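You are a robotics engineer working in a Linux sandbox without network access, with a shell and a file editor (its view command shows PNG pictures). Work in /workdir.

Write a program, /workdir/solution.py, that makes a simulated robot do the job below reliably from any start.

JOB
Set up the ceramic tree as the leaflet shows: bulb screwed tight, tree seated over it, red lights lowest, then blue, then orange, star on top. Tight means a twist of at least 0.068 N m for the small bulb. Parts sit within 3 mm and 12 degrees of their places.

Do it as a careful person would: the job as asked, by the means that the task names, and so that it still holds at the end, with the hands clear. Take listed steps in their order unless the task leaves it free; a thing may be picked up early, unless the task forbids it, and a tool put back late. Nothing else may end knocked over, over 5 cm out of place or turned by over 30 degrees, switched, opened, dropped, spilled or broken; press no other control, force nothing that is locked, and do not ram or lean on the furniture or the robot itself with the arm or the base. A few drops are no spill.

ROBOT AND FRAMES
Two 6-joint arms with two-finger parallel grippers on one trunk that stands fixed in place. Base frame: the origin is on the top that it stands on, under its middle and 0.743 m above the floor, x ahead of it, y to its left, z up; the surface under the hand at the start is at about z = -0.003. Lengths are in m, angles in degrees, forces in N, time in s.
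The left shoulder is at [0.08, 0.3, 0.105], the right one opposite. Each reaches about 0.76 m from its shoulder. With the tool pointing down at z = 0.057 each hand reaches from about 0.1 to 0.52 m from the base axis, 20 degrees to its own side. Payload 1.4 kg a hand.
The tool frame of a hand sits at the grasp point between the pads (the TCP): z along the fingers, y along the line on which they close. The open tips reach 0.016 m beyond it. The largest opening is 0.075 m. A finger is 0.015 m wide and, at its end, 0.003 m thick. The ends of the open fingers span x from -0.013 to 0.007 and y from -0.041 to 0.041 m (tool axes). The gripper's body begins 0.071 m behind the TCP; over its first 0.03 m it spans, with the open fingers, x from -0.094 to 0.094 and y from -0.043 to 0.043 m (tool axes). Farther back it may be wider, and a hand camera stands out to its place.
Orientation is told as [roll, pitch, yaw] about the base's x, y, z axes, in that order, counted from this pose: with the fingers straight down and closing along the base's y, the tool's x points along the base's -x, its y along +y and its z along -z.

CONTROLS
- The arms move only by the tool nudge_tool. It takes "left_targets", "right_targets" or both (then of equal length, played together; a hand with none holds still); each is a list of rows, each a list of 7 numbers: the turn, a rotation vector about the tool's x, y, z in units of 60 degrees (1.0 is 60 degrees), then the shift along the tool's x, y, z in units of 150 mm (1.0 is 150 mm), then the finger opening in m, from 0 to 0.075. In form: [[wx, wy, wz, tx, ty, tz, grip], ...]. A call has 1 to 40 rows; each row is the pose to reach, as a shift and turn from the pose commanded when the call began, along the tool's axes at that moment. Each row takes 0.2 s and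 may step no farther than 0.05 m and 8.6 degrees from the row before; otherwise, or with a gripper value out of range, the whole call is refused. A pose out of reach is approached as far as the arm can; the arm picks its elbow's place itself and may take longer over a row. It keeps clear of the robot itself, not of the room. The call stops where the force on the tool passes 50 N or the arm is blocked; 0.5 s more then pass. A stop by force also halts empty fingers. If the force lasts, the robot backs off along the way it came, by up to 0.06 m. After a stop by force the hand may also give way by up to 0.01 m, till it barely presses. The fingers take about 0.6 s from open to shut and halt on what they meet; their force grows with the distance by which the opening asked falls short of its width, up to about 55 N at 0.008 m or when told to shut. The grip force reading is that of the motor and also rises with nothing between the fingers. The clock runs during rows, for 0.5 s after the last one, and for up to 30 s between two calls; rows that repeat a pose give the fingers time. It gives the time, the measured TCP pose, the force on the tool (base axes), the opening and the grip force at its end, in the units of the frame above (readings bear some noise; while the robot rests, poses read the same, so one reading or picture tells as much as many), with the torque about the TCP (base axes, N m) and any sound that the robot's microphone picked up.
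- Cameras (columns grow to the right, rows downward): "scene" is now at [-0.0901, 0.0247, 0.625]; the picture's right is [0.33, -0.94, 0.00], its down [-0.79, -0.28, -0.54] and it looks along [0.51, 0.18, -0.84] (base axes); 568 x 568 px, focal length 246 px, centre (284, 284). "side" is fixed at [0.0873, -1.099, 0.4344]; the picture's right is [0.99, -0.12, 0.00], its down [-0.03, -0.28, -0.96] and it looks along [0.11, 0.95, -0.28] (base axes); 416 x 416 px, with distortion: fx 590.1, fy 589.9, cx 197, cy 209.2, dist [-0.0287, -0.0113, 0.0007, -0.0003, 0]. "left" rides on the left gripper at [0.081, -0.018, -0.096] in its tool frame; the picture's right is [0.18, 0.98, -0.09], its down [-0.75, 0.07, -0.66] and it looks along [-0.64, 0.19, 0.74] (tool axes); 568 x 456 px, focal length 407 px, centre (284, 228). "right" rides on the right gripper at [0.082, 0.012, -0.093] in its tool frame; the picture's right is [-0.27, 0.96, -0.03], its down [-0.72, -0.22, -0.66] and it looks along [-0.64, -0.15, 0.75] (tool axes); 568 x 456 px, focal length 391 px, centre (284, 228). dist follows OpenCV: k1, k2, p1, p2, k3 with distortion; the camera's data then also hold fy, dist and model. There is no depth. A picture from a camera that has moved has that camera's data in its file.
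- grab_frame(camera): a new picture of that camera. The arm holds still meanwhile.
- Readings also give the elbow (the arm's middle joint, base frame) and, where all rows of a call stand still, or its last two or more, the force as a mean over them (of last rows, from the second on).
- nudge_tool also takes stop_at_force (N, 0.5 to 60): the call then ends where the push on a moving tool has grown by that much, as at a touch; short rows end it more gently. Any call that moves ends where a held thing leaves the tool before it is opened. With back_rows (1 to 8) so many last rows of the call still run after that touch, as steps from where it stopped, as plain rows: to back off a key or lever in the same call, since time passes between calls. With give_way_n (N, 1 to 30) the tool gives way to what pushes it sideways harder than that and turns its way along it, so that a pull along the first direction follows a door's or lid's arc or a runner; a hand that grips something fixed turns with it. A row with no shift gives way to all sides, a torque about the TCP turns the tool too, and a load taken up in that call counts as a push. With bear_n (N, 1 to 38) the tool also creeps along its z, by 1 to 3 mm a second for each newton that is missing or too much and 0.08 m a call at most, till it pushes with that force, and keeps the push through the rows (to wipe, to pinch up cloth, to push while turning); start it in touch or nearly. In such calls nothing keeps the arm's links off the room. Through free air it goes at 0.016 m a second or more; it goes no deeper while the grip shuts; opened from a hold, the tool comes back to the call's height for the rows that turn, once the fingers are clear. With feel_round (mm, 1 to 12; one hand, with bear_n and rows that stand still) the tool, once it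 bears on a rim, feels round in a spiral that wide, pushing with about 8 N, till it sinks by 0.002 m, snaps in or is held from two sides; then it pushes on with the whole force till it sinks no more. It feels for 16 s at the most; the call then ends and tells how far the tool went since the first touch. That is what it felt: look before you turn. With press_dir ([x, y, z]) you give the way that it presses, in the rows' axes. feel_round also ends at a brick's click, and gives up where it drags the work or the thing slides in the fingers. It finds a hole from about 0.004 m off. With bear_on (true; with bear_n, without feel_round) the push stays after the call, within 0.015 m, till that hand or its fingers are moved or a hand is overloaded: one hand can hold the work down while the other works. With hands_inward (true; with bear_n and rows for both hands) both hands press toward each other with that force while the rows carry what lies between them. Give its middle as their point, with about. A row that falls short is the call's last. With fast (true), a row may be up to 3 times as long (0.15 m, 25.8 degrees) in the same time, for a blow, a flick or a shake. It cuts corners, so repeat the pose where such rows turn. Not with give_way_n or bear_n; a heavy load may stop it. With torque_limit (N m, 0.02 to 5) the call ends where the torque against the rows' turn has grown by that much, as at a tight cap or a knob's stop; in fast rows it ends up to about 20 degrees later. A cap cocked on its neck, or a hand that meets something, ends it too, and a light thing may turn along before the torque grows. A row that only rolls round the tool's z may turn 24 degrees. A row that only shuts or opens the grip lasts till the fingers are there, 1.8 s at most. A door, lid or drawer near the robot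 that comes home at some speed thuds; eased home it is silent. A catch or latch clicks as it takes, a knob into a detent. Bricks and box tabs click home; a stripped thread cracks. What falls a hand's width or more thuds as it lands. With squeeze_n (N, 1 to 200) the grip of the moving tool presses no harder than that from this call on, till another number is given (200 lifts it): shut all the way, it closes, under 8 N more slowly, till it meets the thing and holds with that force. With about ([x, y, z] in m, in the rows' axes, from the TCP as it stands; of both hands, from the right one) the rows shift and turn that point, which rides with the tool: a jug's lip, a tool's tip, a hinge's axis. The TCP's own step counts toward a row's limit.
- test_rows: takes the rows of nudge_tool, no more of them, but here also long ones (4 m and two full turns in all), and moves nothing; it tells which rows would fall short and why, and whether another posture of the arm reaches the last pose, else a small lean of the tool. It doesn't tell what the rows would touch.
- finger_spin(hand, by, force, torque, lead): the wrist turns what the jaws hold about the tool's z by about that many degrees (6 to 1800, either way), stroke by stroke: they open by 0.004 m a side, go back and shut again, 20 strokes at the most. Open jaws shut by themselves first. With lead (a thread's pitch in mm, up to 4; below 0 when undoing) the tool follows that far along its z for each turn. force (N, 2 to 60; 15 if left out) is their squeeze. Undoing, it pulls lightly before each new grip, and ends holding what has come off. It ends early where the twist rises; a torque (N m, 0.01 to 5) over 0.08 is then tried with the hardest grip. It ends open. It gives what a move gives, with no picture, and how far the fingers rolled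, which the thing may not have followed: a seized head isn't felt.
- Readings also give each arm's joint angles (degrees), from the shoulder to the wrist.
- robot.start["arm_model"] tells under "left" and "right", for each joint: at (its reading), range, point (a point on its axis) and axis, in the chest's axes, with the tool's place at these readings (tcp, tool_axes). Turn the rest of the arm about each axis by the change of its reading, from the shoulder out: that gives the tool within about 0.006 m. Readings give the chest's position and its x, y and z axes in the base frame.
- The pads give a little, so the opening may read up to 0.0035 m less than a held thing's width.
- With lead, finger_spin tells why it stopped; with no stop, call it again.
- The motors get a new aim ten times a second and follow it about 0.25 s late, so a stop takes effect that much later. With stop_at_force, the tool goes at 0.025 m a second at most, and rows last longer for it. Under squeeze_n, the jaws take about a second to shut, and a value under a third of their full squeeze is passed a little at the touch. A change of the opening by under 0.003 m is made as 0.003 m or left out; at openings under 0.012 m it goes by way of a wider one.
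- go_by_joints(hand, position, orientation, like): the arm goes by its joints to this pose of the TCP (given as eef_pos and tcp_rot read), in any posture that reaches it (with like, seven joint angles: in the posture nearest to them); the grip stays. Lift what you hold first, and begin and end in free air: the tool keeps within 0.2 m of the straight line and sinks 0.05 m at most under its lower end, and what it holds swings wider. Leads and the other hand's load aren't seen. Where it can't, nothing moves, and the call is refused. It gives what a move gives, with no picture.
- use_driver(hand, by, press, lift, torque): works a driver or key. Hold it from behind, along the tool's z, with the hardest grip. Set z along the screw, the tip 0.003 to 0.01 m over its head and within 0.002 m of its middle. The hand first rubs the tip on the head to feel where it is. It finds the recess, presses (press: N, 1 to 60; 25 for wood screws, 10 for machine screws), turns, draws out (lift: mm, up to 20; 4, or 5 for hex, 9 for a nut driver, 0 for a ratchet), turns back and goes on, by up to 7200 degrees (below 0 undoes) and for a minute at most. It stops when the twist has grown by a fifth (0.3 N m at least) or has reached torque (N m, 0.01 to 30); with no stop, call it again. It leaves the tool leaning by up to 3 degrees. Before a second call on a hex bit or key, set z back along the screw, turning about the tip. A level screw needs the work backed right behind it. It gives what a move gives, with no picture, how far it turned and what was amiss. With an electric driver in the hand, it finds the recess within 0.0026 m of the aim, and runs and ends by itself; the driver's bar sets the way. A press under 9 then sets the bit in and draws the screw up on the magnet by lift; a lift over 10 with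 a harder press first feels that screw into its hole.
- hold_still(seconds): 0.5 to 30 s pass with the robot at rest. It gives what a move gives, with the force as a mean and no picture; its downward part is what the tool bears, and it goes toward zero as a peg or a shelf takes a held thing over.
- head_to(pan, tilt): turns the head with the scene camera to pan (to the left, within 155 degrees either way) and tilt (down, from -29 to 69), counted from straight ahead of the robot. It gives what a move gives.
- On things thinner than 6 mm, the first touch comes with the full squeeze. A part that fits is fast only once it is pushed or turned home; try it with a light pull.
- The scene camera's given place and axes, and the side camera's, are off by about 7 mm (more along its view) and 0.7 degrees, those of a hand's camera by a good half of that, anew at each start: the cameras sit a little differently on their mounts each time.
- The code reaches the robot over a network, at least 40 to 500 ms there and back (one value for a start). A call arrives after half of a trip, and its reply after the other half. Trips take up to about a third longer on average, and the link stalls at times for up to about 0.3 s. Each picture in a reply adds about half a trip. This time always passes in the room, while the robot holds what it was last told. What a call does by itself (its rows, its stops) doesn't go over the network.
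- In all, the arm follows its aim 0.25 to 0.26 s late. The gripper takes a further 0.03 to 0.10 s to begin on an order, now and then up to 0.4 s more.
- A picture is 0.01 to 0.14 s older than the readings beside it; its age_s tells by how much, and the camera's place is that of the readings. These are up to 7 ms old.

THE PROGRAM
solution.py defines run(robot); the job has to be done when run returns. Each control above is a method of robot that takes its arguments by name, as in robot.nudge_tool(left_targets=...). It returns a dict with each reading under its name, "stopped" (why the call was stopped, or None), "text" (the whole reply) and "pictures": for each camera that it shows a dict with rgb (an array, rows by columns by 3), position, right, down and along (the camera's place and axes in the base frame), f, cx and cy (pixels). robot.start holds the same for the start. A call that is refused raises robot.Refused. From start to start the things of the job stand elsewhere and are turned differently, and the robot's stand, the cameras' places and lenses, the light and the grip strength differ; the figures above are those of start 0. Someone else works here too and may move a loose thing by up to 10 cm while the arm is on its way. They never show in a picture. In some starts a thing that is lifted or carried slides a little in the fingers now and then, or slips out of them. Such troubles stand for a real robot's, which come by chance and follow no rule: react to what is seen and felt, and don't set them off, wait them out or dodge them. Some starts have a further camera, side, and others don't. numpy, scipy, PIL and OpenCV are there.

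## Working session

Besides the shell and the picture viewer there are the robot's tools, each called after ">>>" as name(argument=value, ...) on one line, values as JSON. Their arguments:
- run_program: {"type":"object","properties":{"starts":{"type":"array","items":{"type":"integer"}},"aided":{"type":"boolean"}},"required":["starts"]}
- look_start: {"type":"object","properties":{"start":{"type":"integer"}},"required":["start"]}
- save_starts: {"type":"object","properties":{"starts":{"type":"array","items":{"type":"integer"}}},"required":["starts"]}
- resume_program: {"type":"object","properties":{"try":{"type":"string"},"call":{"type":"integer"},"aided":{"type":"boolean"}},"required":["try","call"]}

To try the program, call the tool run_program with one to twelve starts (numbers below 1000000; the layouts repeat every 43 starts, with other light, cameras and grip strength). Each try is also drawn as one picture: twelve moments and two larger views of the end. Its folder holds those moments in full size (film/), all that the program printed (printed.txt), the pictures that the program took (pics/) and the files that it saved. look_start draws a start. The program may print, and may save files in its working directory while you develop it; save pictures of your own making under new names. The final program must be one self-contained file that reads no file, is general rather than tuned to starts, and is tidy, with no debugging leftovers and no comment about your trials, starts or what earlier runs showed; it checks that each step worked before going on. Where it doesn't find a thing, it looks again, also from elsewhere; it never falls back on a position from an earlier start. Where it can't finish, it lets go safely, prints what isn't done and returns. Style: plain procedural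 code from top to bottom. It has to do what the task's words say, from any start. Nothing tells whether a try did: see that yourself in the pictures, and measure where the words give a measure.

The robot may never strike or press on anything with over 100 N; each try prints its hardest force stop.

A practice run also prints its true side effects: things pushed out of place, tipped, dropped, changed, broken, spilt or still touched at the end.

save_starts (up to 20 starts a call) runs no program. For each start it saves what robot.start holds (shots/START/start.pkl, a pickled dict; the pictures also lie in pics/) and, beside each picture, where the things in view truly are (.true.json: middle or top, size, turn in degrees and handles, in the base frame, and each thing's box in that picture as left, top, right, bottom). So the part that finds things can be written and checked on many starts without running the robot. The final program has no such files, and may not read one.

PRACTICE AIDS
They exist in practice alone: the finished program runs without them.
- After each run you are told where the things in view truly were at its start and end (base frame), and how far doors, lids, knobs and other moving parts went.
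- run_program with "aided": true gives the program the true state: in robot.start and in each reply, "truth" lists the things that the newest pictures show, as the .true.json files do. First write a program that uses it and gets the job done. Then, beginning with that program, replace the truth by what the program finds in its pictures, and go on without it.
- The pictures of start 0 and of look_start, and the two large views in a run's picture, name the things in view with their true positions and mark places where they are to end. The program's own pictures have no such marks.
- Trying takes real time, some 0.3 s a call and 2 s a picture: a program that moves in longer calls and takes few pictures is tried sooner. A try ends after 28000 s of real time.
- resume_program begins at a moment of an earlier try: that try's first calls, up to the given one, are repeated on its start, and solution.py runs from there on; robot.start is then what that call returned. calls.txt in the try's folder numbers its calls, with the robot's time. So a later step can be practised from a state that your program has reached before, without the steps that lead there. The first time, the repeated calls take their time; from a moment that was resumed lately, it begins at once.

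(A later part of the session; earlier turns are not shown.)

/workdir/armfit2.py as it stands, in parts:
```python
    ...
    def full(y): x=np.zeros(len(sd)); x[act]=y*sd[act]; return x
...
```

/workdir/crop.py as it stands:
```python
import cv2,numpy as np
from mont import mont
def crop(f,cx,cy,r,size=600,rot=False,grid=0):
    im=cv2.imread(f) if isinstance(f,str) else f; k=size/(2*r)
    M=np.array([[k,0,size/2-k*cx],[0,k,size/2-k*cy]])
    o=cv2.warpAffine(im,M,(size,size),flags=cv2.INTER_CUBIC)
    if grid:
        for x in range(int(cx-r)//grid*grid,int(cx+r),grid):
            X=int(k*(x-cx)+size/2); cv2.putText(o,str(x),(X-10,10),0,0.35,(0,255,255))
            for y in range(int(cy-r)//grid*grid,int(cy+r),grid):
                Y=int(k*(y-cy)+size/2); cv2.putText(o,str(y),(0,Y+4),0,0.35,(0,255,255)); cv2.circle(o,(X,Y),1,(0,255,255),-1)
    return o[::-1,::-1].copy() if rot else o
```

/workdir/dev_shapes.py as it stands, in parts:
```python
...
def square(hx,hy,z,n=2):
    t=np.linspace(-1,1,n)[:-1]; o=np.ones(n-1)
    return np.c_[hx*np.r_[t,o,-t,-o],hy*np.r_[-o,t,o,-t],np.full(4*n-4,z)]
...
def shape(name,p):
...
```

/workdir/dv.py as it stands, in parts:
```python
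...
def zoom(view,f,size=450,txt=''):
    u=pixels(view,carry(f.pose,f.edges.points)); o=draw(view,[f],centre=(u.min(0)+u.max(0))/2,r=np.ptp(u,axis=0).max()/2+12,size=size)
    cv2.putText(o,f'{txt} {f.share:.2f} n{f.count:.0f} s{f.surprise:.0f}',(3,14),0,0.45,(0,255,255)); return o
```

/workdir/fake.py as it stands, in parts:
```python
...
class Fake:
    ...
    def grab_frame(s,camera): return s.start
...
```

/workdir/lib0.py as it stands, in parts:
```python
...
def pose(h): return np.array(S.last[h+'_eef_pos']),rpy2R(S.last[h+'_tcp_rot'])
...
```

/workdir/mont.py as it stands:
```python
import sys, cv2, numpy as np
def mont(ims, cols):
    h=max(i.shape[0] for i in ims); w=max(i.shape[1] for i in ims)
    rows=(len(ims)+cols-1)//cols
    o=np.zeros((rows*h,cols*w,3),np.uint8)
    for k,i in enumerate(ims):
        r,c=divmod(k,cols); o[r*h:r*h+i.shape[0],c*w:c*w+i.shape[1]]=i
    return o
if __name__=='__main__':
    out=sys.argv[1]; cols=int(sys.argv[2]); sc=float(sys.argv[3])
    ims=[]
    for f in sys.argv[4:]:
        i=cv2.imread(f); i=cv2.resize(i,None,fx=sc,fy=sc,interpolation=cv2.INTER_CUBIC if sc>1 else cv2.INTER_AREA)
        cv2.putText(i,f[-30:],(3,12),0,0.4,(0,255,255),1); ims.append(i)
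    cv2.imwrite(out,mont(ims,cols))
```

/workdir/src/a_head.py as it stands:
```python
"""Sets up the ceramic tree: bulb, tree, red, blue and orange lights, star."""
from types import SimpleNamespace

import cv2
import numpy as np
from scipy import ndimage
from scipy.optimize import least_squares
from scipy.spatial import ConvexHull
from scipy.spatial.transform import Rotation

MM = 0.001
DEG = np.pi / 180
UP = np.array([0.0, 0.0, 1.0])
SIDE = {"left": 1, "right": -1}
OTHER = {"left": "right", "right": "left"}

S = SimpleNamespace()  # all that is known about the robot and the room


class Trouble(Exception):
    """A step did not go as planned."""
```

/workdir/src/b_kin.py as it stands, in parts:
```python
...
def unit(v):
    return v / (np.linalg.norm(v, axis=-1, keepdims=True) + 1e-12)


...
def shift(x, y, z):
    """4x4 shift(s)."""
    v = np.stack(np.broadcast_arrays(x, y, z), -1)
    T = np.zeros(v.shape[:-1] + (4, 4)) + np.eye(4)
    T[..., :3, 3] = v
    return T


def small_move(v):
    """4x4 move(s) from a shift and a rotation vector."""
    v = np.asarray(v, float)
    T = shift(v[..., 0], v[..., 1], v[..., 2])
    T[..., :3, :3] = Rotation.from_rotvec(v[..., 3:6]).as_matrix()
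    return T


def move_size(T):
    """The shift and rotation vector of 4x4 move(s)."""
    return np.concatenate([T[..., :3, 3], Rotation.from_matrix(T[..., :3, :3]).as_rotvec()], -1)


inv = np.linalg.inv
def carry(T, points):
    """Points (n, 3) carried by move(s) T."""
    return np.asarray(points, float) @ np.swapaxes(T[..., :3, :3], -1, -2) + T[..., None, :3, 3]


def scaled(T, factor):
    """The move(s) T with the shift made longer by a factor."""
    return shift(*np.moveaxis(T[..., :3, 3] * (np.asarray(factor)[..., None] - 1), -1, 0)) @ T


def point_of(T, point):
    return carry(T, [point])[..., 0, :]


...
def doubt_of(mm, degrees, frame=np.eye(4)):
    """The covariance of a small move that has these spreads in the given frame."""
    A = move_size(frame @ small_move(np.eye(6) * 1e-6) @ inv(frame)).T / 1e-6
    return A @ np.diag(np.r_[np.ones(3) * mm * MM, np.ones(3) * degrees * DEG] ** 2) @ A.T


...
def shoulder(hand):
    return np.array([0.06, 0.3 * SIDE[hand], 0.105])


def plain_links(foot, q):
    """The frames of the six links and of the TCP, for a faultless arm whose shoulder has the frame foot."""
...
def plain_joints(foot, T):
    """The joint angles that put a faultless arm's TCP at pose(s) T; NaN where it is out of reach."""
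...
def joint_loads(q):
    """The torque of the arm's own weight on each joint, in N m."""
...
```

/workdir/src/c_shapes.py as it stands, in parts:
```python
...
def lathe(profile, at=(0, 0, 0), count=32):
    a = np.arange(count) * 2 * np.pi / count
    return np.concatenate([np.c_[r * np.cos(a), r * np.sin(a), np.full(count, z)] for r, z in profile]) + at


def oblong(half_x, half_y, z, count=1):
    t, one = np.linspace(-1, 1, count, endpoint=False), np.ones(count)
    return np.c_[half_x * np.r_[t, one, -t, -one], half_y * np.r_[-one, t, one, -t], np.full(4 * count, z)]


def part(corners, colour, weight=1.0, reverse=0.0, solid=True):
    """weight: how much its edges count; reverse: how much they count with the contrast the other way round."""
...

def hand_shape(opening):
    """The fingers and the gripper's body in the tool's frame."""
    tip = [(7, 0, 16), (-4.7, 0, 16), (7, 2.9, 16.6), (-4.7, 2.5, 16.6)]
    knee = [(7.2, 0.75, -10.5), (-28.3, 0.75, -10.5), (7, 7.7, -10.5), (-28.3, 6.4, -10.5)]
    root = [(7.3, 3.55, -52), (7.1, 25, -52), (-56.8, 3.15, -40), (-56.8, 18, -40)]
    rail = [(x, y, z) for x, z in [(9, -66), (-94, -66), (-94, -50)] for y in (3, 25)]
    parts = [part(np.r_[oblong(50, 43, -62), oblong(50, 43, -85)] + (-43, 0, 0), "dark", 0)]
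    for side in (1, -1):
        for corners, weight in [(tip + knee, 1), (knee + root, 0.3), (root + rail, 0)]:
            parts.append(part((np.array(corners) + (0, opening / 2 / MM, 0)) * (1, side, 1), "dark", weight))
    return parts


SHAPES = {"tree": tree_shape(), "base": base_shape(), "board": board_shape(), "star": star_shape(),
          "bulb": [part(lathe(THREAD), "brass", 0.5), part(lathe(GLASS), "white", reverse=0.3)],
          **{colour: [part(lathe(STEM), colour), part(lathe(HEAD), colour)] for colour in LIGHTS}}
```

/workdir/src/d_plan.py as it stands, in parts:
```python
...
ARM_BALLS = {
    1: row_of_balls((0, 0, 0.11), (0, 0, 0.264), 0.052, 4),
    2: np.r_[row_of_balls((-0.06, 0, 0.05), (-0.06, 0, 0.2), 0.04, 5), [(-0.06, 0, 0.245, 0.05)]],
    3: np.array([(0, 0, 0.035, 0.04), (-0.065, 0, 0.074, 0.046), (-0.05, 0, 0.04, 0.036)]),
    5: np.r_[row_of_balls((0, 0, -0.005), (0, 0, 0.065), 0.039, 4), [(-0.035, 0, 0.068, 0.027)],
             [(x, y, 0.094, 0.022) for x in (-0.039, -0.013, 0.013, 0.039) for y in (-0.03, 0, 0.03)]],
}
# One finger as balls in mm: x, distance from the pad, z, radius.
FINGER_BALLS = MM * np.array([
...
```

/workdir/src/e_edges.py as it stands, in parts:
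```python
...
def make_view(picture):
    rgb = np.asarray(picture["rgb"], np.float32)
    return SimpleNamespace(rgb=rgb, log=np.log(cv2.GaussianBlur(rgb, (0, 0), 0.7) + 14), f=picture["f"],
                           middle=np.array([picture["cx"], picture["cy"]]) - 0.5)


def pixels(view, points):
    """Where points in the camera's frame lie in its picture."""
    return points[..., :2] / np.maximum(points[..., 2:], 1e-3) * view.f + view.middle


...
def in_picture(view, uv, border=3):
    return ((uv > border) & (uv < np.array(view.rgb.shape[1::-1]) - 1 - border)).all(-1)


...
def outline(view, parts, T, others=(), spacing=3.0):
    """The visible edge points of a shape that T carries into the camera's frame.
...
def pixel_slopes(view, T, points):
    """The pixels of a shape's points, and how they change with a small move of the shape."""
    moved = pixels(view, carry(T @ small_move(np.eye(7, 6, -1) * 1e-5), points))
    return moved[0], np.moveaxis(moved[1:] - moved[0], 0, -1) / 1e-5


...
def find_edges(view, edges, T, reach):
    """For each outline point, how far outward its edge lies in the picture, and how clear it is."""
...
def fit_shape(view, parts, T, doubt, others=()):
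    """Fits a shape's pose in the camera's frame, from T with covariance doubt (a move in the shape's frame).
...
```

View /workdir/view/a.png

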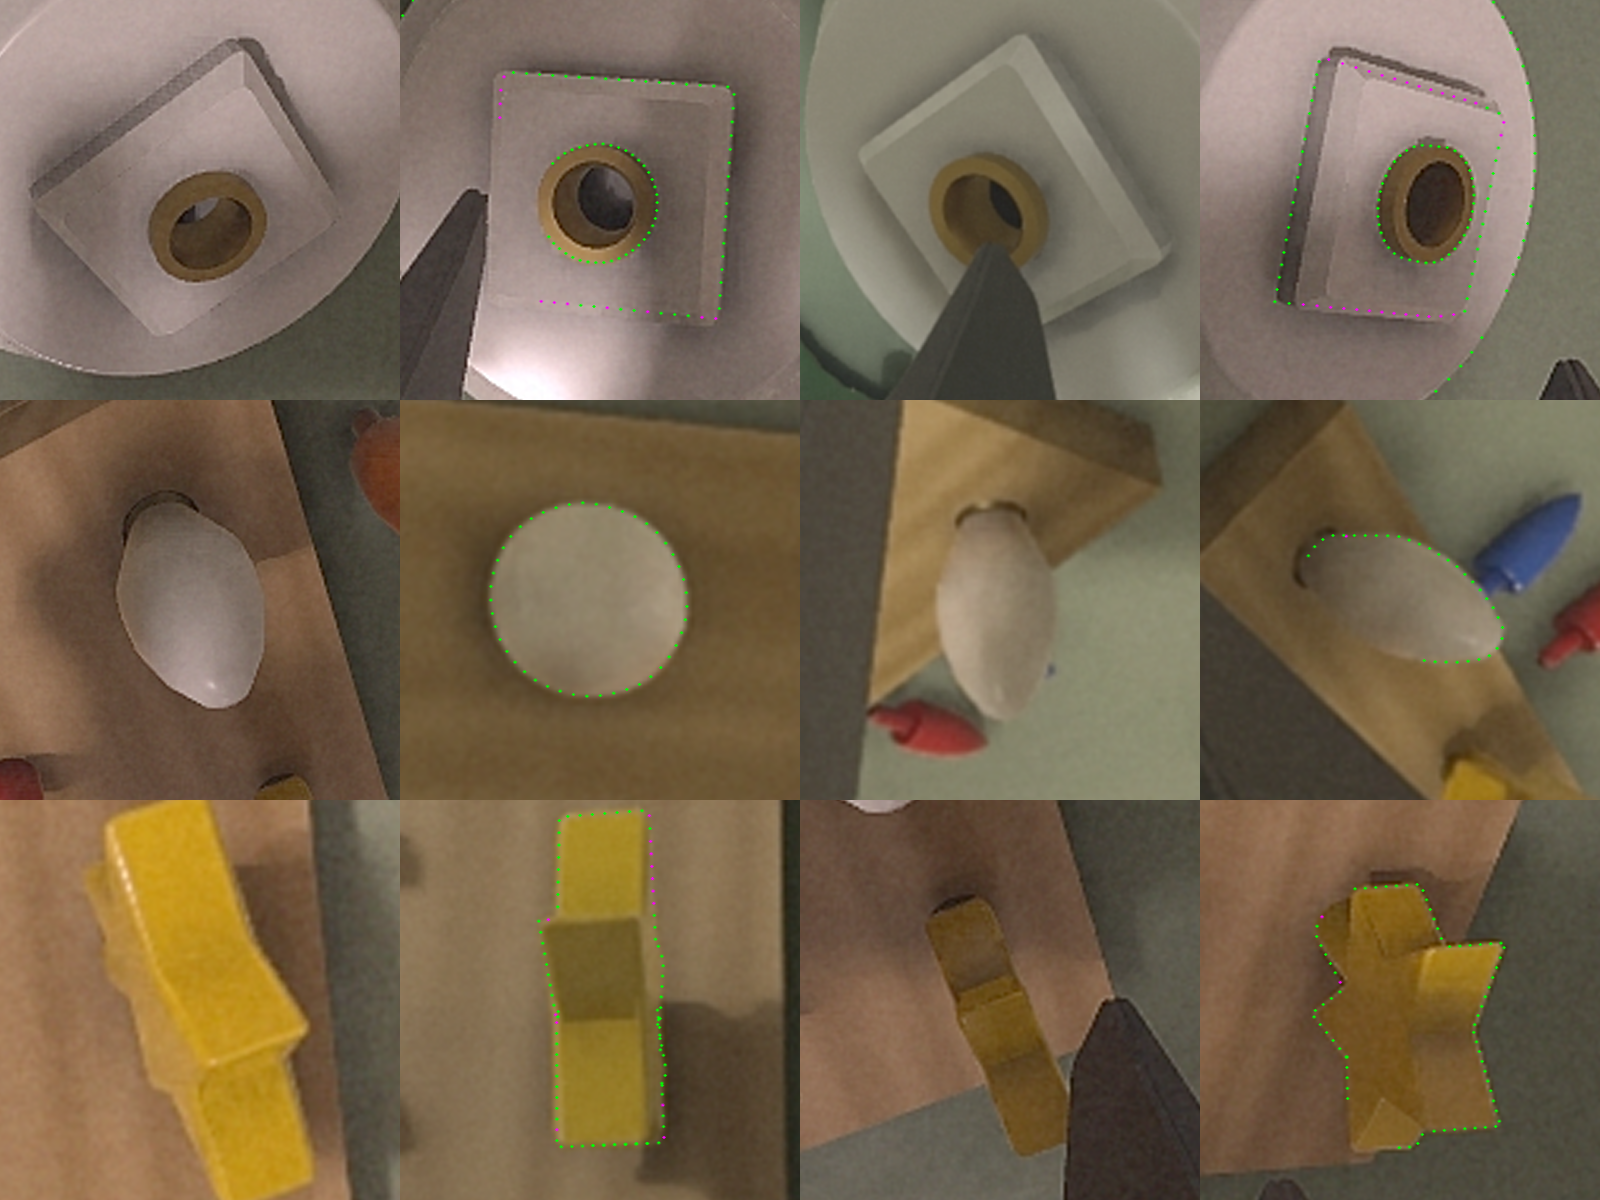

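```bash
cd /workdir && cat > src/f_world.py <<'EOF'

# ---------------------------------------------------------------- what is where
# One Kalman filter holds the faults of the arms and cameras, the table's height, the size of the set
# and the pose of each thing. Every outline that is found in a picture improves all of them.

def new_unknowns(spread, mean=0.0):
    slot = len(S.x) + np.arange(len(spread))
    S.x = np.r_[S.x, np.zeros(len(spread)) + mean]
    S.P = np.pad(S.P, (0, len(spread)))
    S.P[slot, slot] = np.square(spread)
    return slot


def with_changes():
    """The unknowns, followed by copies with each one changed a little."""
    return S.x + 1e-6 * np.eye(len(S.x) + 1, len(S.x), -1)


def pose_slopes(poses):
    """How a pose, worked out for with_changes(), moves in its own frame with each unknown."""
    return move_size(inv(poses[0]) @ poses[1:]).T / 1e-6


def learn(slopes, told, pull):
    """Takes in a measurement, given as its information matrix and that times its miss."""
    gain = S.P @ slopes.T @ inv(np.eye(len(told)) + told @ slopes @ S.P @ slopes.T)
    S.x = S.x + gain @ pull
    S.P = S.P - gain @ told @ slopes @ S.P
    S.P = (S.P + S.P.T) / 2


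def assume_zero(values, spread):
    """Takes in that some values, worked out for with_changes(), are about zero."""
    told = np.eye(values.shape[1]) / np.square(spread)
    learn((values[1:] - values[0]).T / 1e-6, told, -told @ values[0])


def table_height(x=None):
    return (S.x if x is None else x)[..., 0]


def size(x=None):
    return (S.x if x is None else x)[..., 1]


def joint_faults(hand, q, x):
    """How far the joints truly are from their readings q."""
    arm, load = S.arm[hand], joint_loads(q)
    return (x[..., arm.offset] + x[..., arm.drift] + x[..., arm.gain] * q + x[..., arm.sag] * load
            + x[..., arm.hang] * np.tanh(load / 0.1) + x[..., arm.play] * arm.last_way)


def links(hand, q, x=None):
    """The true frames of the links and the TCP at joint readings q."""
    x = S.x if x is None else x
    return plain_links(shift(*shoulder(hand)) @ small_move(x[..., S.arm[hand].foot]), q + joint_faults(hand, q, x))


def tool_at(hand, q=None, x=None):
    return links(hand, S.arm[hand].joints if q is None else q, x)[-1]


def joints_for(hand, T):
    """The joint readings at which the TCP truly has pose(s) T."""
    true = q = plain_joints(shift(*shoulder(hand)) @ small_move(S.x[S.arm[hand].foot]), T)
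    for _ in range(3):
        q = true - joint_faults(hand, q, S.x)
    return q


def mount_of(hand, x=None):
    """The hand camera's pose in the tool's frame."""
    return S.arm[hand].bracket @ small_move((S.x if x is None else x)[..., S.arm[hand].mount])


def camera_at(camera, x=None):
    if camera in SIDE:
        return tool_at(camera, x=x) @ mount_of(camera, x)
    return S.head @ small_move((S.x if x is None else x)[..., S.head_fault])


def pose_of(thing, x=None):
    """A thing rides on the table (None), on a hand, or on another thing."""
    x = S.x if x is None else x
    if thing.on is None:
        under = shift(0, 0, table_height(x)) @ thing.anchor
    elif isinstance(thing.on, str):
        under = tool_at(thing.on, x=x) @ thing.anchor
    else:
        under = pose_of(thing.on, x) @ scaled(thing.anchor, size(x))
    return under @ small_move(x[..., thing.slot])


def spot_on(thing, point):
    """Where a point of a thing's shape (in mm) is."""
    return point_of(pose_of(thing), np.asarray(point) * MM * size())


def set_pose(thing, on, anchor, doubt):
    thing.on, thing.anchor = on, anchor
    S.x[thing.slot] = S.P[thing.slot] = S.P[:, thing.slot] = 0
    unsettle(thing, doubt)


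def unsettle(thing, doubt):
    S.P[np.ix_(thing.slot, thing.slot)] += doubt


def new_thing(kind, on, anchor, doubt):
    slot = S.spare_slots.pop() if S.spare_slots else new_unknowns(np.zeros(6))
    thing = SimpleNamespace(number=next(S.numbers), kind=kind, slot=slot, seat=None, tries=0)
    set_pose(thing, on, anchor, doubt)
    S.things.append(thing)
    return thing


def forget(thing):
    S.things = [other for other in S.things if other is not thing]
    S.spare_slots.append(thing.slot)
    for rider in riders(thing):
        forget(rider)


def riders(carrier):
    return [thing for thing in S.things if thing.on is carrier or isinstance(carrier, str) and thing.on == carrier]


def all_of(*kinds):
    return [thing for thing in S.things if thing.kind in kinds]


def the(kind):
    if not all_of(kind):
        raise Trouble("the %s was not found" % kind)
    return all_of(kind)[0]


def told_tool_pose(reply, hand):
    T = shift(*reply[hand + "_eef_pos"])
    T[:3, :3] = Rotation.from_euler("xyz", reply[hand + "_tcp_rot"], degrees=True).as_matrix() * (-1, 1, -1)
    return T


def told_camera_pose(picture):
    T = shift(*picture["position"])
    T[:3, :3] = Rotation.from_matrix(np.array([picture[axis] for axis in ("right", "down", "along")]).T).as_matrix()
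    return T


def begin_arm(hand, start):
    T = told_tool_pose(start, hand)
    S.arm[hand] = arm = SimpleNamespace(
        aim=T, joints=plain_joints(shift(*shoulder(hand)), T), last_way=np.zeros(6),
        grip=0.075, opening=start[hand + "_gripper_width"], bracket=inv(T) @ told_camera_pose(start["pictures"][hand]),
        offset=new_unknowns(np.array([1, 1, 1.5, 2, 1.5, 1.5]) * DEG),
        drift=new_unknowns(DRIFT), gain=new_unknowns(np.full(6, 0.004)),
        sag=new_unknowns(np.array([0, 0.06, 0.12, 0.3, 0.4, 0]) * DEG, np.array([0, 0.03, 0.06, 0.38, 0.35, 0]) * DEG),
        hang=new_unknowns(np.full(6, 0.15 * DEG), 0.12 * DEG),
        play=new_unknowns(np.full(6, 0.08 * DEG), -np.array([0.1, 0.04, 0.02, 0.03, 0.04, 0.13]) * DEG),
        foot=new_unknowns([12 * MM, 8 * MM, 6 * MM, 0.4 * DEG, 0.8 * DEG, 0.7 * DEG], [0, 0, 0, 0, -0.8 * DEG, 0]),
        mount=new_unknowns([3 * MM, 3 * MM, 6 * MM, 0.3 * DEG, 0.3 * DEG, 0.3 * DEG]))
    for swing in (0, -50 * DEG * SIDE[hand]):
        q = np.array([swing, 25 * DEG, 90 * DEG, 65 * DEG, 0, 0])
        told = plain_links(shift(*shoulder(hand)), q)[-1]
        assume_zero((tool_at(hand, q, with_changes()) - told)[:, :3, 3], 6 * MM)
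    return arm


DRIFT = np.array([0.12, 0.1, 0.1, 0.15, 0.15, 0.2]) * DEG  # joint faults that change with the posture


def begin(robot):
    S.robot, S.random, S.numbers = robot, np.random.default_rng(0), itertools.count()
    S.x, S.P, S.arm, S.things, S.spare_slots, S.obstacles = np.zeros(0), np.zeros((0, 0)), {}, [], [], []
    new_unknowns([5 * MM, 0.045], [-5 * MM, 1])
    S.head_fault = new_unknowns([5 * MM, 5 * MM, 10 * MM, 0.5 * DEG, 0.5 * DEG, 0.5 * DEG])
    S.head = told_camera_pose(robot.start["pictures"]["scene"])
    for hand in SIDE:
        begin_arm(hand, robot.start).lag = np.ones((2, 6))


def note_joints(hand, reply):
    arm = S.arm[hand]
    q = plain_joints(shift(*shoulder(hand)), told_tool_pose(reply, hand))
    moved = q - arm.joints
    kept = np.exp(-np.abs(moved).max() / (25 * DEG) - 0.1 * np.tanh(np.abs(moved) / (0.5 * DEG)) - 0.01)
    S.x[arm.drift] *= kept
    S.P[arm.drift] *= kept[:, None]
    S.P[:, arm.drift] *= kept
    S.P[arm.drift, arm.drift] += (1 - kept ** 2) * DRIFT ** 2
    arm.last_way = np.clip(arm.last_way + np.where(np.abs(moved) > 0.06 * DEG, moved, 0) / (0.2 * DEG), -1, 1)
    arm.joints, arm.opening = q, reply[hand + "_gripper_width"]
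    return moved


# ---------------------------------------------------------------- looking

HEIGHT = {"tree": 187, "base": 40, "board": 15, "star": 62, "bulb": 53, "red": 39, "blue": 39, "orange": 39}
LANDMARKS = ("board", "tree", "base")


def take_picture(camera):
    picture = S.robot.grab_frame(camera=camera)["pictures"][camera]
    view = make_view(picture)
    view.camera = camera
    if camera in SIDE:
        view.hand = hand_shape(S.arm[camera].opening)
    else:
        S.head = told_camera_pose(picture)
    return view


def as_seen(view, pose, x=None):
    """A pose in the camera's frame, in the shapes' own scale."""
    return scaled(inv(camera_at(view.camera, x)) @ pose, 1 / size(x))


def hiders(view, thing=None):
    """All that may hide a thing in a picture, for outline()."""
    others = []
    for other in S.things:
        if other is not thing:
            holder = thing is not None and other is thing.on or other.kind == "board"
            others.append((SHAPES[other.kind], as_seen(view, pose_of(other)), (-0.3 if holder else 1) * MM))
    shrink = np.diag([1 / size()] * 3 + [1])
    if view.camera in SIDE:
        others.append((view.hand, shrink @ inv(mount_of(view.camera)), 1.2 * MM))
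    for hand in SIDE:
        if hand != view.camera:
            frames = links(hand, S.arm[hand].joints)
            others += [(parts, shrink @ inv(camera_at(view.camera)) @ frames[k], 0) for k, parts in ARM_SHAPES.items()]
            others.append((hand_shape(S.arm[hand].opening), shrink @ inv(camera_at(view.camera)) @ frames[6], 3 * MM))
    return others


def learn_from_fit(slopes, fit, floor):
    """floor: the part of the doubt that no number of edge points removes."""
    trust = inv(np.eye(6) + fit.told @ floor)
    learn(slopes, trust @ fit.told, trust @ fit.pull)


def match(view, thing, extra=0.0):
    """Fits a thing near where it is believed to be; extra is doubt on top of what the filter has."""
    x = with_changes()
    poses = as_seen(view, pose_of(thing, x), x)
    slopes = pose_slopes(poses)
    doubt = slopes @ S.P @ slopes.T + extra + doubt_of(0.15, 0.15)
    fit = fit_shape(view, SHAPES[thing.kind], poses[0], doubt, hiders(view, thing))
    if fit is not None:
        fit.slopes = slopes
    return fit


def track(view, thing, extra=0.0):
    """True if the picture shows the thing about where it was believed to be; None if it could not show it."""
    fit = match(view, thing, extra)
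    S.fits.append((thing.kind, fit))  # DEV
    if fit is None or fit.edges.weight.sum() < (40 if thing.kind in LANDMARKS else 14):
        return None
    if fit.share < (0.55 if thing.kind in LANDMARKS else 0.68) or fit.surprise > 30:
        return False
    unsettle(thing, extra)
    middle = shift(0, 0, HEIGHT[thing.kind] * MM / 2)
    learn_from_fit(fit.slopes, fit, doubt_of(0.15, 0.1 if thing.kind in LANDMARKS else 0.7, middle))
    return True


def find_fingers(hand):
    """Measures how the hand's camera sits, from the fingers in its picture."""
    view = take_picture(hand)
    poses = inv(mount_of(hand, with_changes()))
    slopes = pose_slopes(poses)
    fit = fit_shape(view, view.hand, poses[0], slopes @ S.P @ slopes.T + doubt_of(0.2, 0.05))
    if fit is None or fit.share < 0.7:
        return False
    learn_from_fit(slopes, fit, doubt_of(0.25, 0.15))
    return True

EOF
python - <<'EOF'
s=open('/workdir/src/a_head.py').read()
s=s.replace('from types import','import functools\nimport itertools\nfrom types import').replace('from scipy.optimize import least_squares\n','')
open('/workdir/src/a_head.py','w').write(s)
s=open('/workdir/src/c_shapes.py').read()
s=s.replace('def hand_shape','@functools.lru_cache(maxsize=16)\ndef hand_shape')
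open('/workdir/src/c_shapes.py','w').write(s)
s=open('/workdir/src/d_plan.py').read()
s=s.replace('# One finger as balls','''ARM_SHAPES = {k: [part(np.concatenate([lathe([(0, -r), (r, -r / 2), (r, r / 2), (0, r)], at, 6)
                                       for *at, r in balls / MM]), "dark", 0)] for k, balls in ARM_BALLS.items()}
# One finger as balls''')
open('/workdir/src/d_plan.py','w').write(s)
EOF
cat > lib.py <<'EOF'
import pickle,json,os,sys,glob,time
from scipy.optimize import least_squares
for _f in sorted(glob.glob('/workdir/src/*.py')): exec(compile(open(_f).read(),_f,'exec'))
from crop import crop,mont
np.set_printoptions(precision=2,suppress=True,linewidth=220)
U6=np.array([MM]*3+[DEG]*3)
def draw(view,fits,k=2,centre=None,r=None,size=450):
    im=np.ascontiguousarray((255*(view.rgb[...,::-1]/255)**0.75).astype(np.uint8))
    if centre is None: o=cv2.resize(im,None,fx=k,fy=k,interpolation=cv2.INTER_CUBIC); m=lambda u:(u+0.5)*k-0.5
    else: o=crop(im,*centre,r,size); k=size/2/r; m=lambda u:(u-centre)*k+size/2
    for f in fits:
        if f is None: continue
        for u,h in zip(m(pixels(view,carry(f.pose,f.edges.points))),f.hit): cv2.circle(o,tuple((u*16).astype(int)),14,(0,255,0) if h else (255,0,255),-1,cv2.LINE_AA,4)
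    return o
def zoom(view,f,size=450,txt=''):
    u=pixels(view,carry(f.pose,f.edges.points)); o=draw(view,[f],centre=(u.min(0)+u.max(0))/2,r=np.ptp(u,axis=0).max()/2+12,size=size)
    cv2.putText(o,f'{txt} {f.share:.2f} n{f.count:.0f} s{f.surprise:.0f}',(3,14),0,0.45,(0,255,255)); return o
EOF
cat > t.py <<'EOF'
from lib import *
CAM,OBJ,W,O=pickle.load(open('ba.pkl','rb'))
for run in W:
    st,L=pickle.load(open(f'runs/{run}/log.pkl','rb')); s,tz,obs=W[run]; names={o['j']:o['name'] for o in O if o['run']==run}
    R=SimpleNamespace(start=st); begin(R); S.fits=[]; rng=np.random.default_rng(0); TH={}
    for j,n in sorted(names.items()):
        T=shift(0,0,-tz)@OBJ[run,j]@np.diag([1/s]*3+[1])
        if j<3: TH[j]=new_thing(n,None,T@small_move(rng.normal(size=6)*[.004,.004,0,0,0,.04]),doubt_of(np.array([6,6,.05]),np.array([.03,.03,4])))
        else: TH[j]=new_thing(n,None,T,doubt_of(5,5))
    t0=time.time(); cnt={}
    for i,l in enumerate(L):
        h=l['cam']; R.grab_frame=lambda camera:dict(pictures={camera:l['pic']})
        for hh in SIDE: note_joints(hh,l['reply'])
        if h!='scene' and l['pic']['position'][2]>0.33 and l['pic']['along'][2]>-0.3:
            if S.arm[h].opening>0.03: find_fingers(h)
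            continue
        v=take_picture(h); S.fits=[]; C0=camera_at(h); res=[]
        for t in S.things:
            if h=='scene' and t.kind not in LANDMARKS: continue
            if in_picture(v,pixels(v,point_of(as_seen(v,pose_of(t)),(0,0,.02))),-60 if t.kind in LANDMARKS else 10): r=track(v,t); res.append(r); cnt.setdefault(t.kind,[]).append(r)
        if (i%4==0 or i<8) and run[-1]=='3': print(i,h,'upd',move_size(inv(C0)@camera_at(h))/U6,'s %.3f tz %.1f'%(size()/s,(table_height()-tz)/MM),[(k[:2],round(f.share,1).item(),int(f.surprise)) for k,f in S.fits if f][:4])
    print(run,'t',time.time()-t0,'s %.3f tz %.1f'%(size()/s,(table_height()-tz)/MM),{k:(v.count(True),v.count(False)) for k,v in cnt.items()})
    print([((pose_of(TH[j])-OBJ[run,j])[:3,3]/MM).round(1).tolist() for j in list(TH)[:8]])
EOF
python t.py
```

```text
0 scene upd [ 2.62  0.61  3.8  -0.01  0.15  0.19] s 1.007 tz 3.1 [('bo', 1.0, 0), ('ba', 0.9, 1), ('tr', 0.6, 1)]
1 left upd [-0.  0.  0. -0.  0.  0.] s 1.007 tz 3.1 []
2 left upd [-0. -0.  0.  0.  0.  0.] s 1.007 tz 3.1 []
3 left upd [ 0.  0.  0. -0.  0.  0.] s 1.007 tz 3.1 []
4 left upd [-0.  0.  0.  0. -0.  0.] s 1.007 tz 3.1 []
5 left upd [ -0.34  -3.58 -11.02  -2.18  -2.6   -3.32] s 0.998 tz 0.8 [('ba', 0.9, 9), ('tr', 0.9, 12)]
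6 left upd [-0.18  0.05  0.53 -0.09 -0.08 -0.21] s 0.999 tz 0.8 [('tr', 0.8, 0)]
7 left upd [ 0.12 -0.03 -0.02 -0.03 -0.02 -0.02] s 0.999 tz 0.7 [('tr', 0.8, 0)]
8 left upd [ 0.03 -0.    0.01 -0.01 -0.   -0.01] s 0.999 tz 0.7 [('tr', 0.8, 0)]
12 left upd [-1.13 -0.04 -0.74  0.2  -0.3  -0.13] s 0.992 tz 4.1 [('bo', 0.8, 1), ('ba', 0.6, 3), ('st', 0.9, 0), ('re', 1.0, 0)]
16 left upd [ 0.12  0.12 -0.05  0.03 -0.    0.04] s 0.997 tz 3.2 [('bo', 0.9, 0), ('ba', 0.8, 39), ('re', 0.9, 0), ('re', 1.0, 0)]
20 left upd [-0.44  0.34 -0.67 -0.04  0.23 -0.2 ] s 0.998 tz 3.3 [('bo', 1.0, 0), ('st', 1.0, 0), ('re', 0.9, 0), ('re', 1.0, 0)]
24 right upd [ 0.  0.  0.  0.  0. -0.] s 1.000 tz 2.8 []
28 right upd [-3.68  2.28  0.98  0.11  0.   -0.03] s 1.001 tz 2.5 [('bo', 0.8, 1), ('ba', 0.7, 0), ('re', 1.0, 0), ('re', 1.0, 0)]
32 right upd [-0.61 -3.91  0.24  0.06 -0.07 -0.21] s 1.002 tz 1.3 [('ba', 0.8, 1), ('tr', 0.8, 5)]
36 right upd [-0.01 -0.07 -0.01 -0.01 -0.   -0.01] s 1.002 tz 1.2 [('ba', 0.6, 0), ('tr', 0.8, 0)]
40 right upd [ 0.12 -0.31  0.21 -0.21  0.2   0.02] s 1.001 tz 1.5 [('bo', 0.8, 1), ('ba', 0.1, 0), ('st', 0.8, 0), ('re', 0.9, 0)]
44 right upd [-0.04 -0.05  0.03 -0.02  0.02 -0.01] s 1.000 tz 1.9 [('bo', 0.8, 0), ('ba', 0.8, 2), ('re', 1.0, 0), ('bl', 1.0, 0)]
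008_start13 t 8.688449621200562 s 1.000 tz 1.9 {'board': (25, 0), 'base': (14, 5), 'tree': (14, 0), 'star': (10, 0), 'red': (41, 1), 'blue': (51, 0), 'orange': (31, 0)}
[[0.3, -0.4, 1.9], [2.0, -0.5, 2.0], [0.0, 0.3, 1.9], [0.1, -1.1, 1.9], [1.6, 0.3, 2.1], [-3.2, -0.8, 8.7], [-2.7, 5.2, 13.4], [-0.4, -0.9, 1.7]]
008_start26 t 7.3309876918792725 s 1.006 tz -0.1 {'board': (17, 0), 'base': (18, 4), 'tree': (18, 1), 'bulb': (7, 11), 'blue': (33, 3), 'orange': (28, 5), 'star': (12, 0), 'red': (10, 2)}
[[-0.2, 1.4, -0.2], [0.8, 1.2, 0.0], [-1.0, 3.0, -0.1], [0.3, 2.5, 1.9], [2.2, -0.1, 0.5], [-0.4, 3.2, 3.1], [1.8, 2.1, 0.9], [0.6, 0.7, 1.6]]
008_start4 t 10.27279782295227 s 0.996 tz 0.3 {'board': (20, 0), 'base': (17, 1), 'tree': (19, 4), 'star': (18, 1), 'bulb': (16, 1), 'red': (48, 0), 'blue': (34, 1), 'orange': (53, 1)}
[[-0.2, 0.3, 0.3], [3.9, 0.8, 0.4], [2.9, -0.4, 0.2], [-0.3, 0.2, 0.5], [-0.1, -0.3, 0.5], [0.2, 0.2, 0.1], [-0.3, 0.2, 0.3], [-0.1, 0.0, 0.4]]
```

```bash
cd /workdir && cp t.py ekf_test.py && cat > t.py <<'EOF'
from lib import *
CAM,OBJ,W,O=pickle.load(open('ba.pkl','rb')); OUT=[]
for run in W:
    st,L=pickle.load(open(f'runs/{run}/log.pkl','rb')); s,tz,obs=W[run]; names={o['j']:o['name'] for o in O if o['run']==run}
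    R=SimpleNamespace(start=st); begin(R); S.fits=[]; TH={}; S.x[:2]=tz,s; S.P[0,0]=S.P[1,1]=1e-8
    for j,n in sorted(names.items()):
        T=shift(0,0,-tz)@OBJ[run,j]@np.diag([1/s]*3+[1])
        if j<3: TH[j]=new_thing(n,None,shift(0,0,-tz)@obs[j][1]@np.diag([1/s]*3+[1]),doubt_of(np.array([.4,.4,.01])*(1+2*(j==0)),np.array([.01,.01,.5])))
        else: TH[j]=new_thing(n,None,T,doubt_of(3,4))
    for rep in range(2):
      for i,l in enumerate(L):
        h=l['cam']; R.grab_frame=lambda camera:dict(pictures={camera:l['pic']})
        for hh in SIDE: note_joints(hh,l['reply'])
        if h=='scene': continue
        if l['pic']['position'][2]>0.33 and l['pic']['along'][2]>-0.3:
            if S.arm[h].opening>0.03: find_fingers(h)
            continue
        v=take_picture(h); ok=0
        for t in S.things:
            if t.kind!='base' and in_picture(v,pixels(v,point_of(as_seen(v,pose_of(t)),(0,0,.02))),-60 if t.kind in LANDMARKS else 10): ok+=bool(track(v,t))
        if rep and ok:
            T=as_seen(v,pose_of(TH[1])); oth=hiders(v,TH[1]); e=outline(v,SHAPES['base'],T,oth)
            if (e.owner==3).sum()>15: OUT.append((run,i,v,T,oth))
pickle.dump(OUT,open('/tmp/basev.pkl','wb'))
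OUT.sort(key=lambda o:unit(inv(o[3])[:3,3])[2]); ims=[]; last=9
for run,i,v,T,oth in OUT:
    a=unit(inv(T)[:3,3])[2]
    if abs(a-last)<0.01: continue
    last=a; e=outline(v,SHAPES['base'],T,oth)
    ims.append(zoom(v,SimpleNamespace(pose=T,edges=e,hit=np.ones(len(e.points)),share=0,count=0,surprise=0),560,'%s %d %.2f'%(run,i,a)))
print(len(ims)); cv2.imwrite('view/a.png',mont(ims[:6],3))
EOF
python t.py
```

```text
19
```

View /workdir/view/a.png

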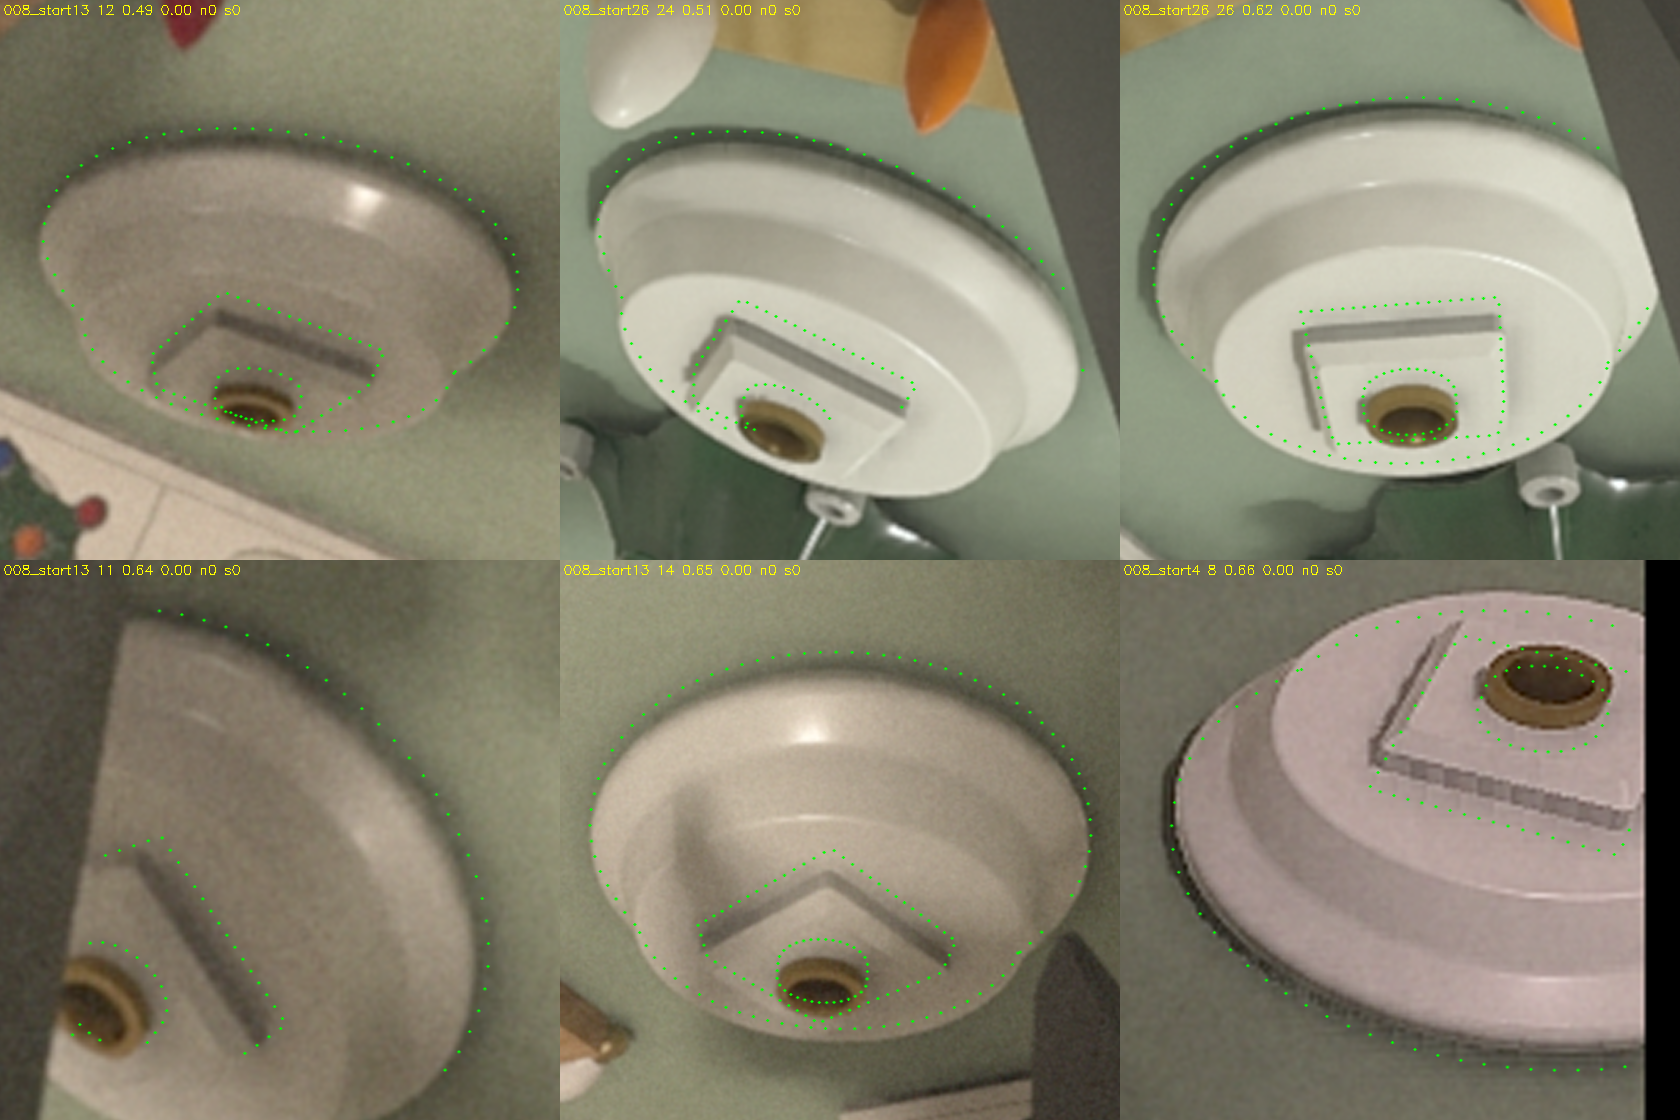

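```bash
cd /workdir && cat > t.py <<'EOF'
from lib import *
V=pickle.load(open('/tmp/basev.pkl','rb'))
P=dict(r0=61.8,z0=4.2,z0b=7.5,r1=57.9,z1=13.5,r2=51.4,z2=16,r3=46.9,z3=29.6,b0=22,zw=35,b1=19.6,zb=38.9,rr=10.5,top=43,mr=7.3)
def sh(p):
    p=SimpleNamespace(**p)
    return [part(lathe([(p.r0,p.z0),(p.r0,p.z0b),(p.r1,p.z1)],count=64),'white',reverse=0.2),part(lathe([(p.r2,p.z2),(p.r3,p.z3)],count=64),'white',reverse=0.2),
      part(np.r_[oblong(p.b0,p.b0,p.zw),oblong(p.b1,p.b1,p.zb)],'crease',0.5,reverse=0.15),part(lathe([(p.rr,p.zb),(p.rr,p.top)]),'brass'),part(lathe([(p.mr,p.top)]),'dark',0.5,solid=False)]
X=np.zeros((len(V),6)); n=len(P); P0=np.array(list(P.values()))
for it in range(8):
    N=n+X.size; H=np.zeros((N,N)); g=np.zeros(N); A=sh(P); DS=[sh({**P,k:P[k]+.01}) for k in P]; st=[]; F=[]
    for k,(run,i,v,T0,oth) in enumerate(V):
        T=T0@small_move(X[k]); e=outline(v,A,T,oth); found,clear=find_edges(v,e,T,3)
        def sup(parts):
            r=np.zeros(len(found))
            for j in np.unique(e.owner): m=e.owner==j; r[m]=(e.normals[m]@pixels(v,carry(T,parts[j].corners)).T).max(1)
            return r
        uv,J=pixel_slopes(v,T,e.points); miss=found-(uv*e.normals).sum(1); s0=sup(A)
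        J=np.c_[np.array([(sup(d)-s0)/.01 for d in DS]).T,(J*e.normals[...,None]).sum(1)]; w=e.weight*clear/(1+(miss/1.2)**2)**2/3; ii=np.r_[np.arange(n),n+6*k+np.arange(6)]
        H[np.ix_(ii,ii)]+=J.T@(J*w[:,None]); g[ii]+=J.T@(w*miss); hit=(clear>.15)&(abs(miss)<1.2); st.append([hit[e.owner==j].mean() if (e.owner==j).any() else np.nan for j in range(len(A))])
        F.append(SimpleNamespace(pose=T,edges=e,hit=hit,share=hit.mean(),count=0,surprise=0))
    pr=np.r_[np.full(n,1.),np.tile(1/np.array([1e-3]*3+[.004]*3)**2,len(X))]; x=np.r_[np.array(list(P.values()))-P0,X.ravel()]; d=np.linalg.solve(H+np.diag(pr),g-pr*x)
    for q,dd in zip(P,d): P[q]=round(P[q]+float(dd),2)
    X+=d[n:].reshape(X.shape)
print(P,np.nanmean(st,0),X.mean(0)/U6,X.std(0)/U6)
cv2.imwrite('view/a.png',mont([zoom(V[k][2],F[k],420) for k in range(0,len(V),len(V)//8)][:8],4))
EOF
python t.py
```

```text
{'r0': 61.21, 'z0': 5.88, 'z0b': 7.52, 'r1': 57.58, 'z1': 13.02, 'r2': 51.49, 'z2': 16.04, 'r3': 46.0, 'z3': 29.5, 'b0': 22.0, 'zw': 34.71, 'b1': 19.02, 'zb': 38.84, 'rr': 10.4, 'top': 42.93, 'mr': 7.6} [0.94 0.99 0.81 0.99 0.73] [-0.19  0.21  0.01  0.01 -0.   -0.  ] [0.51 0.42 0.46 0.05 0.03 0.01]
```

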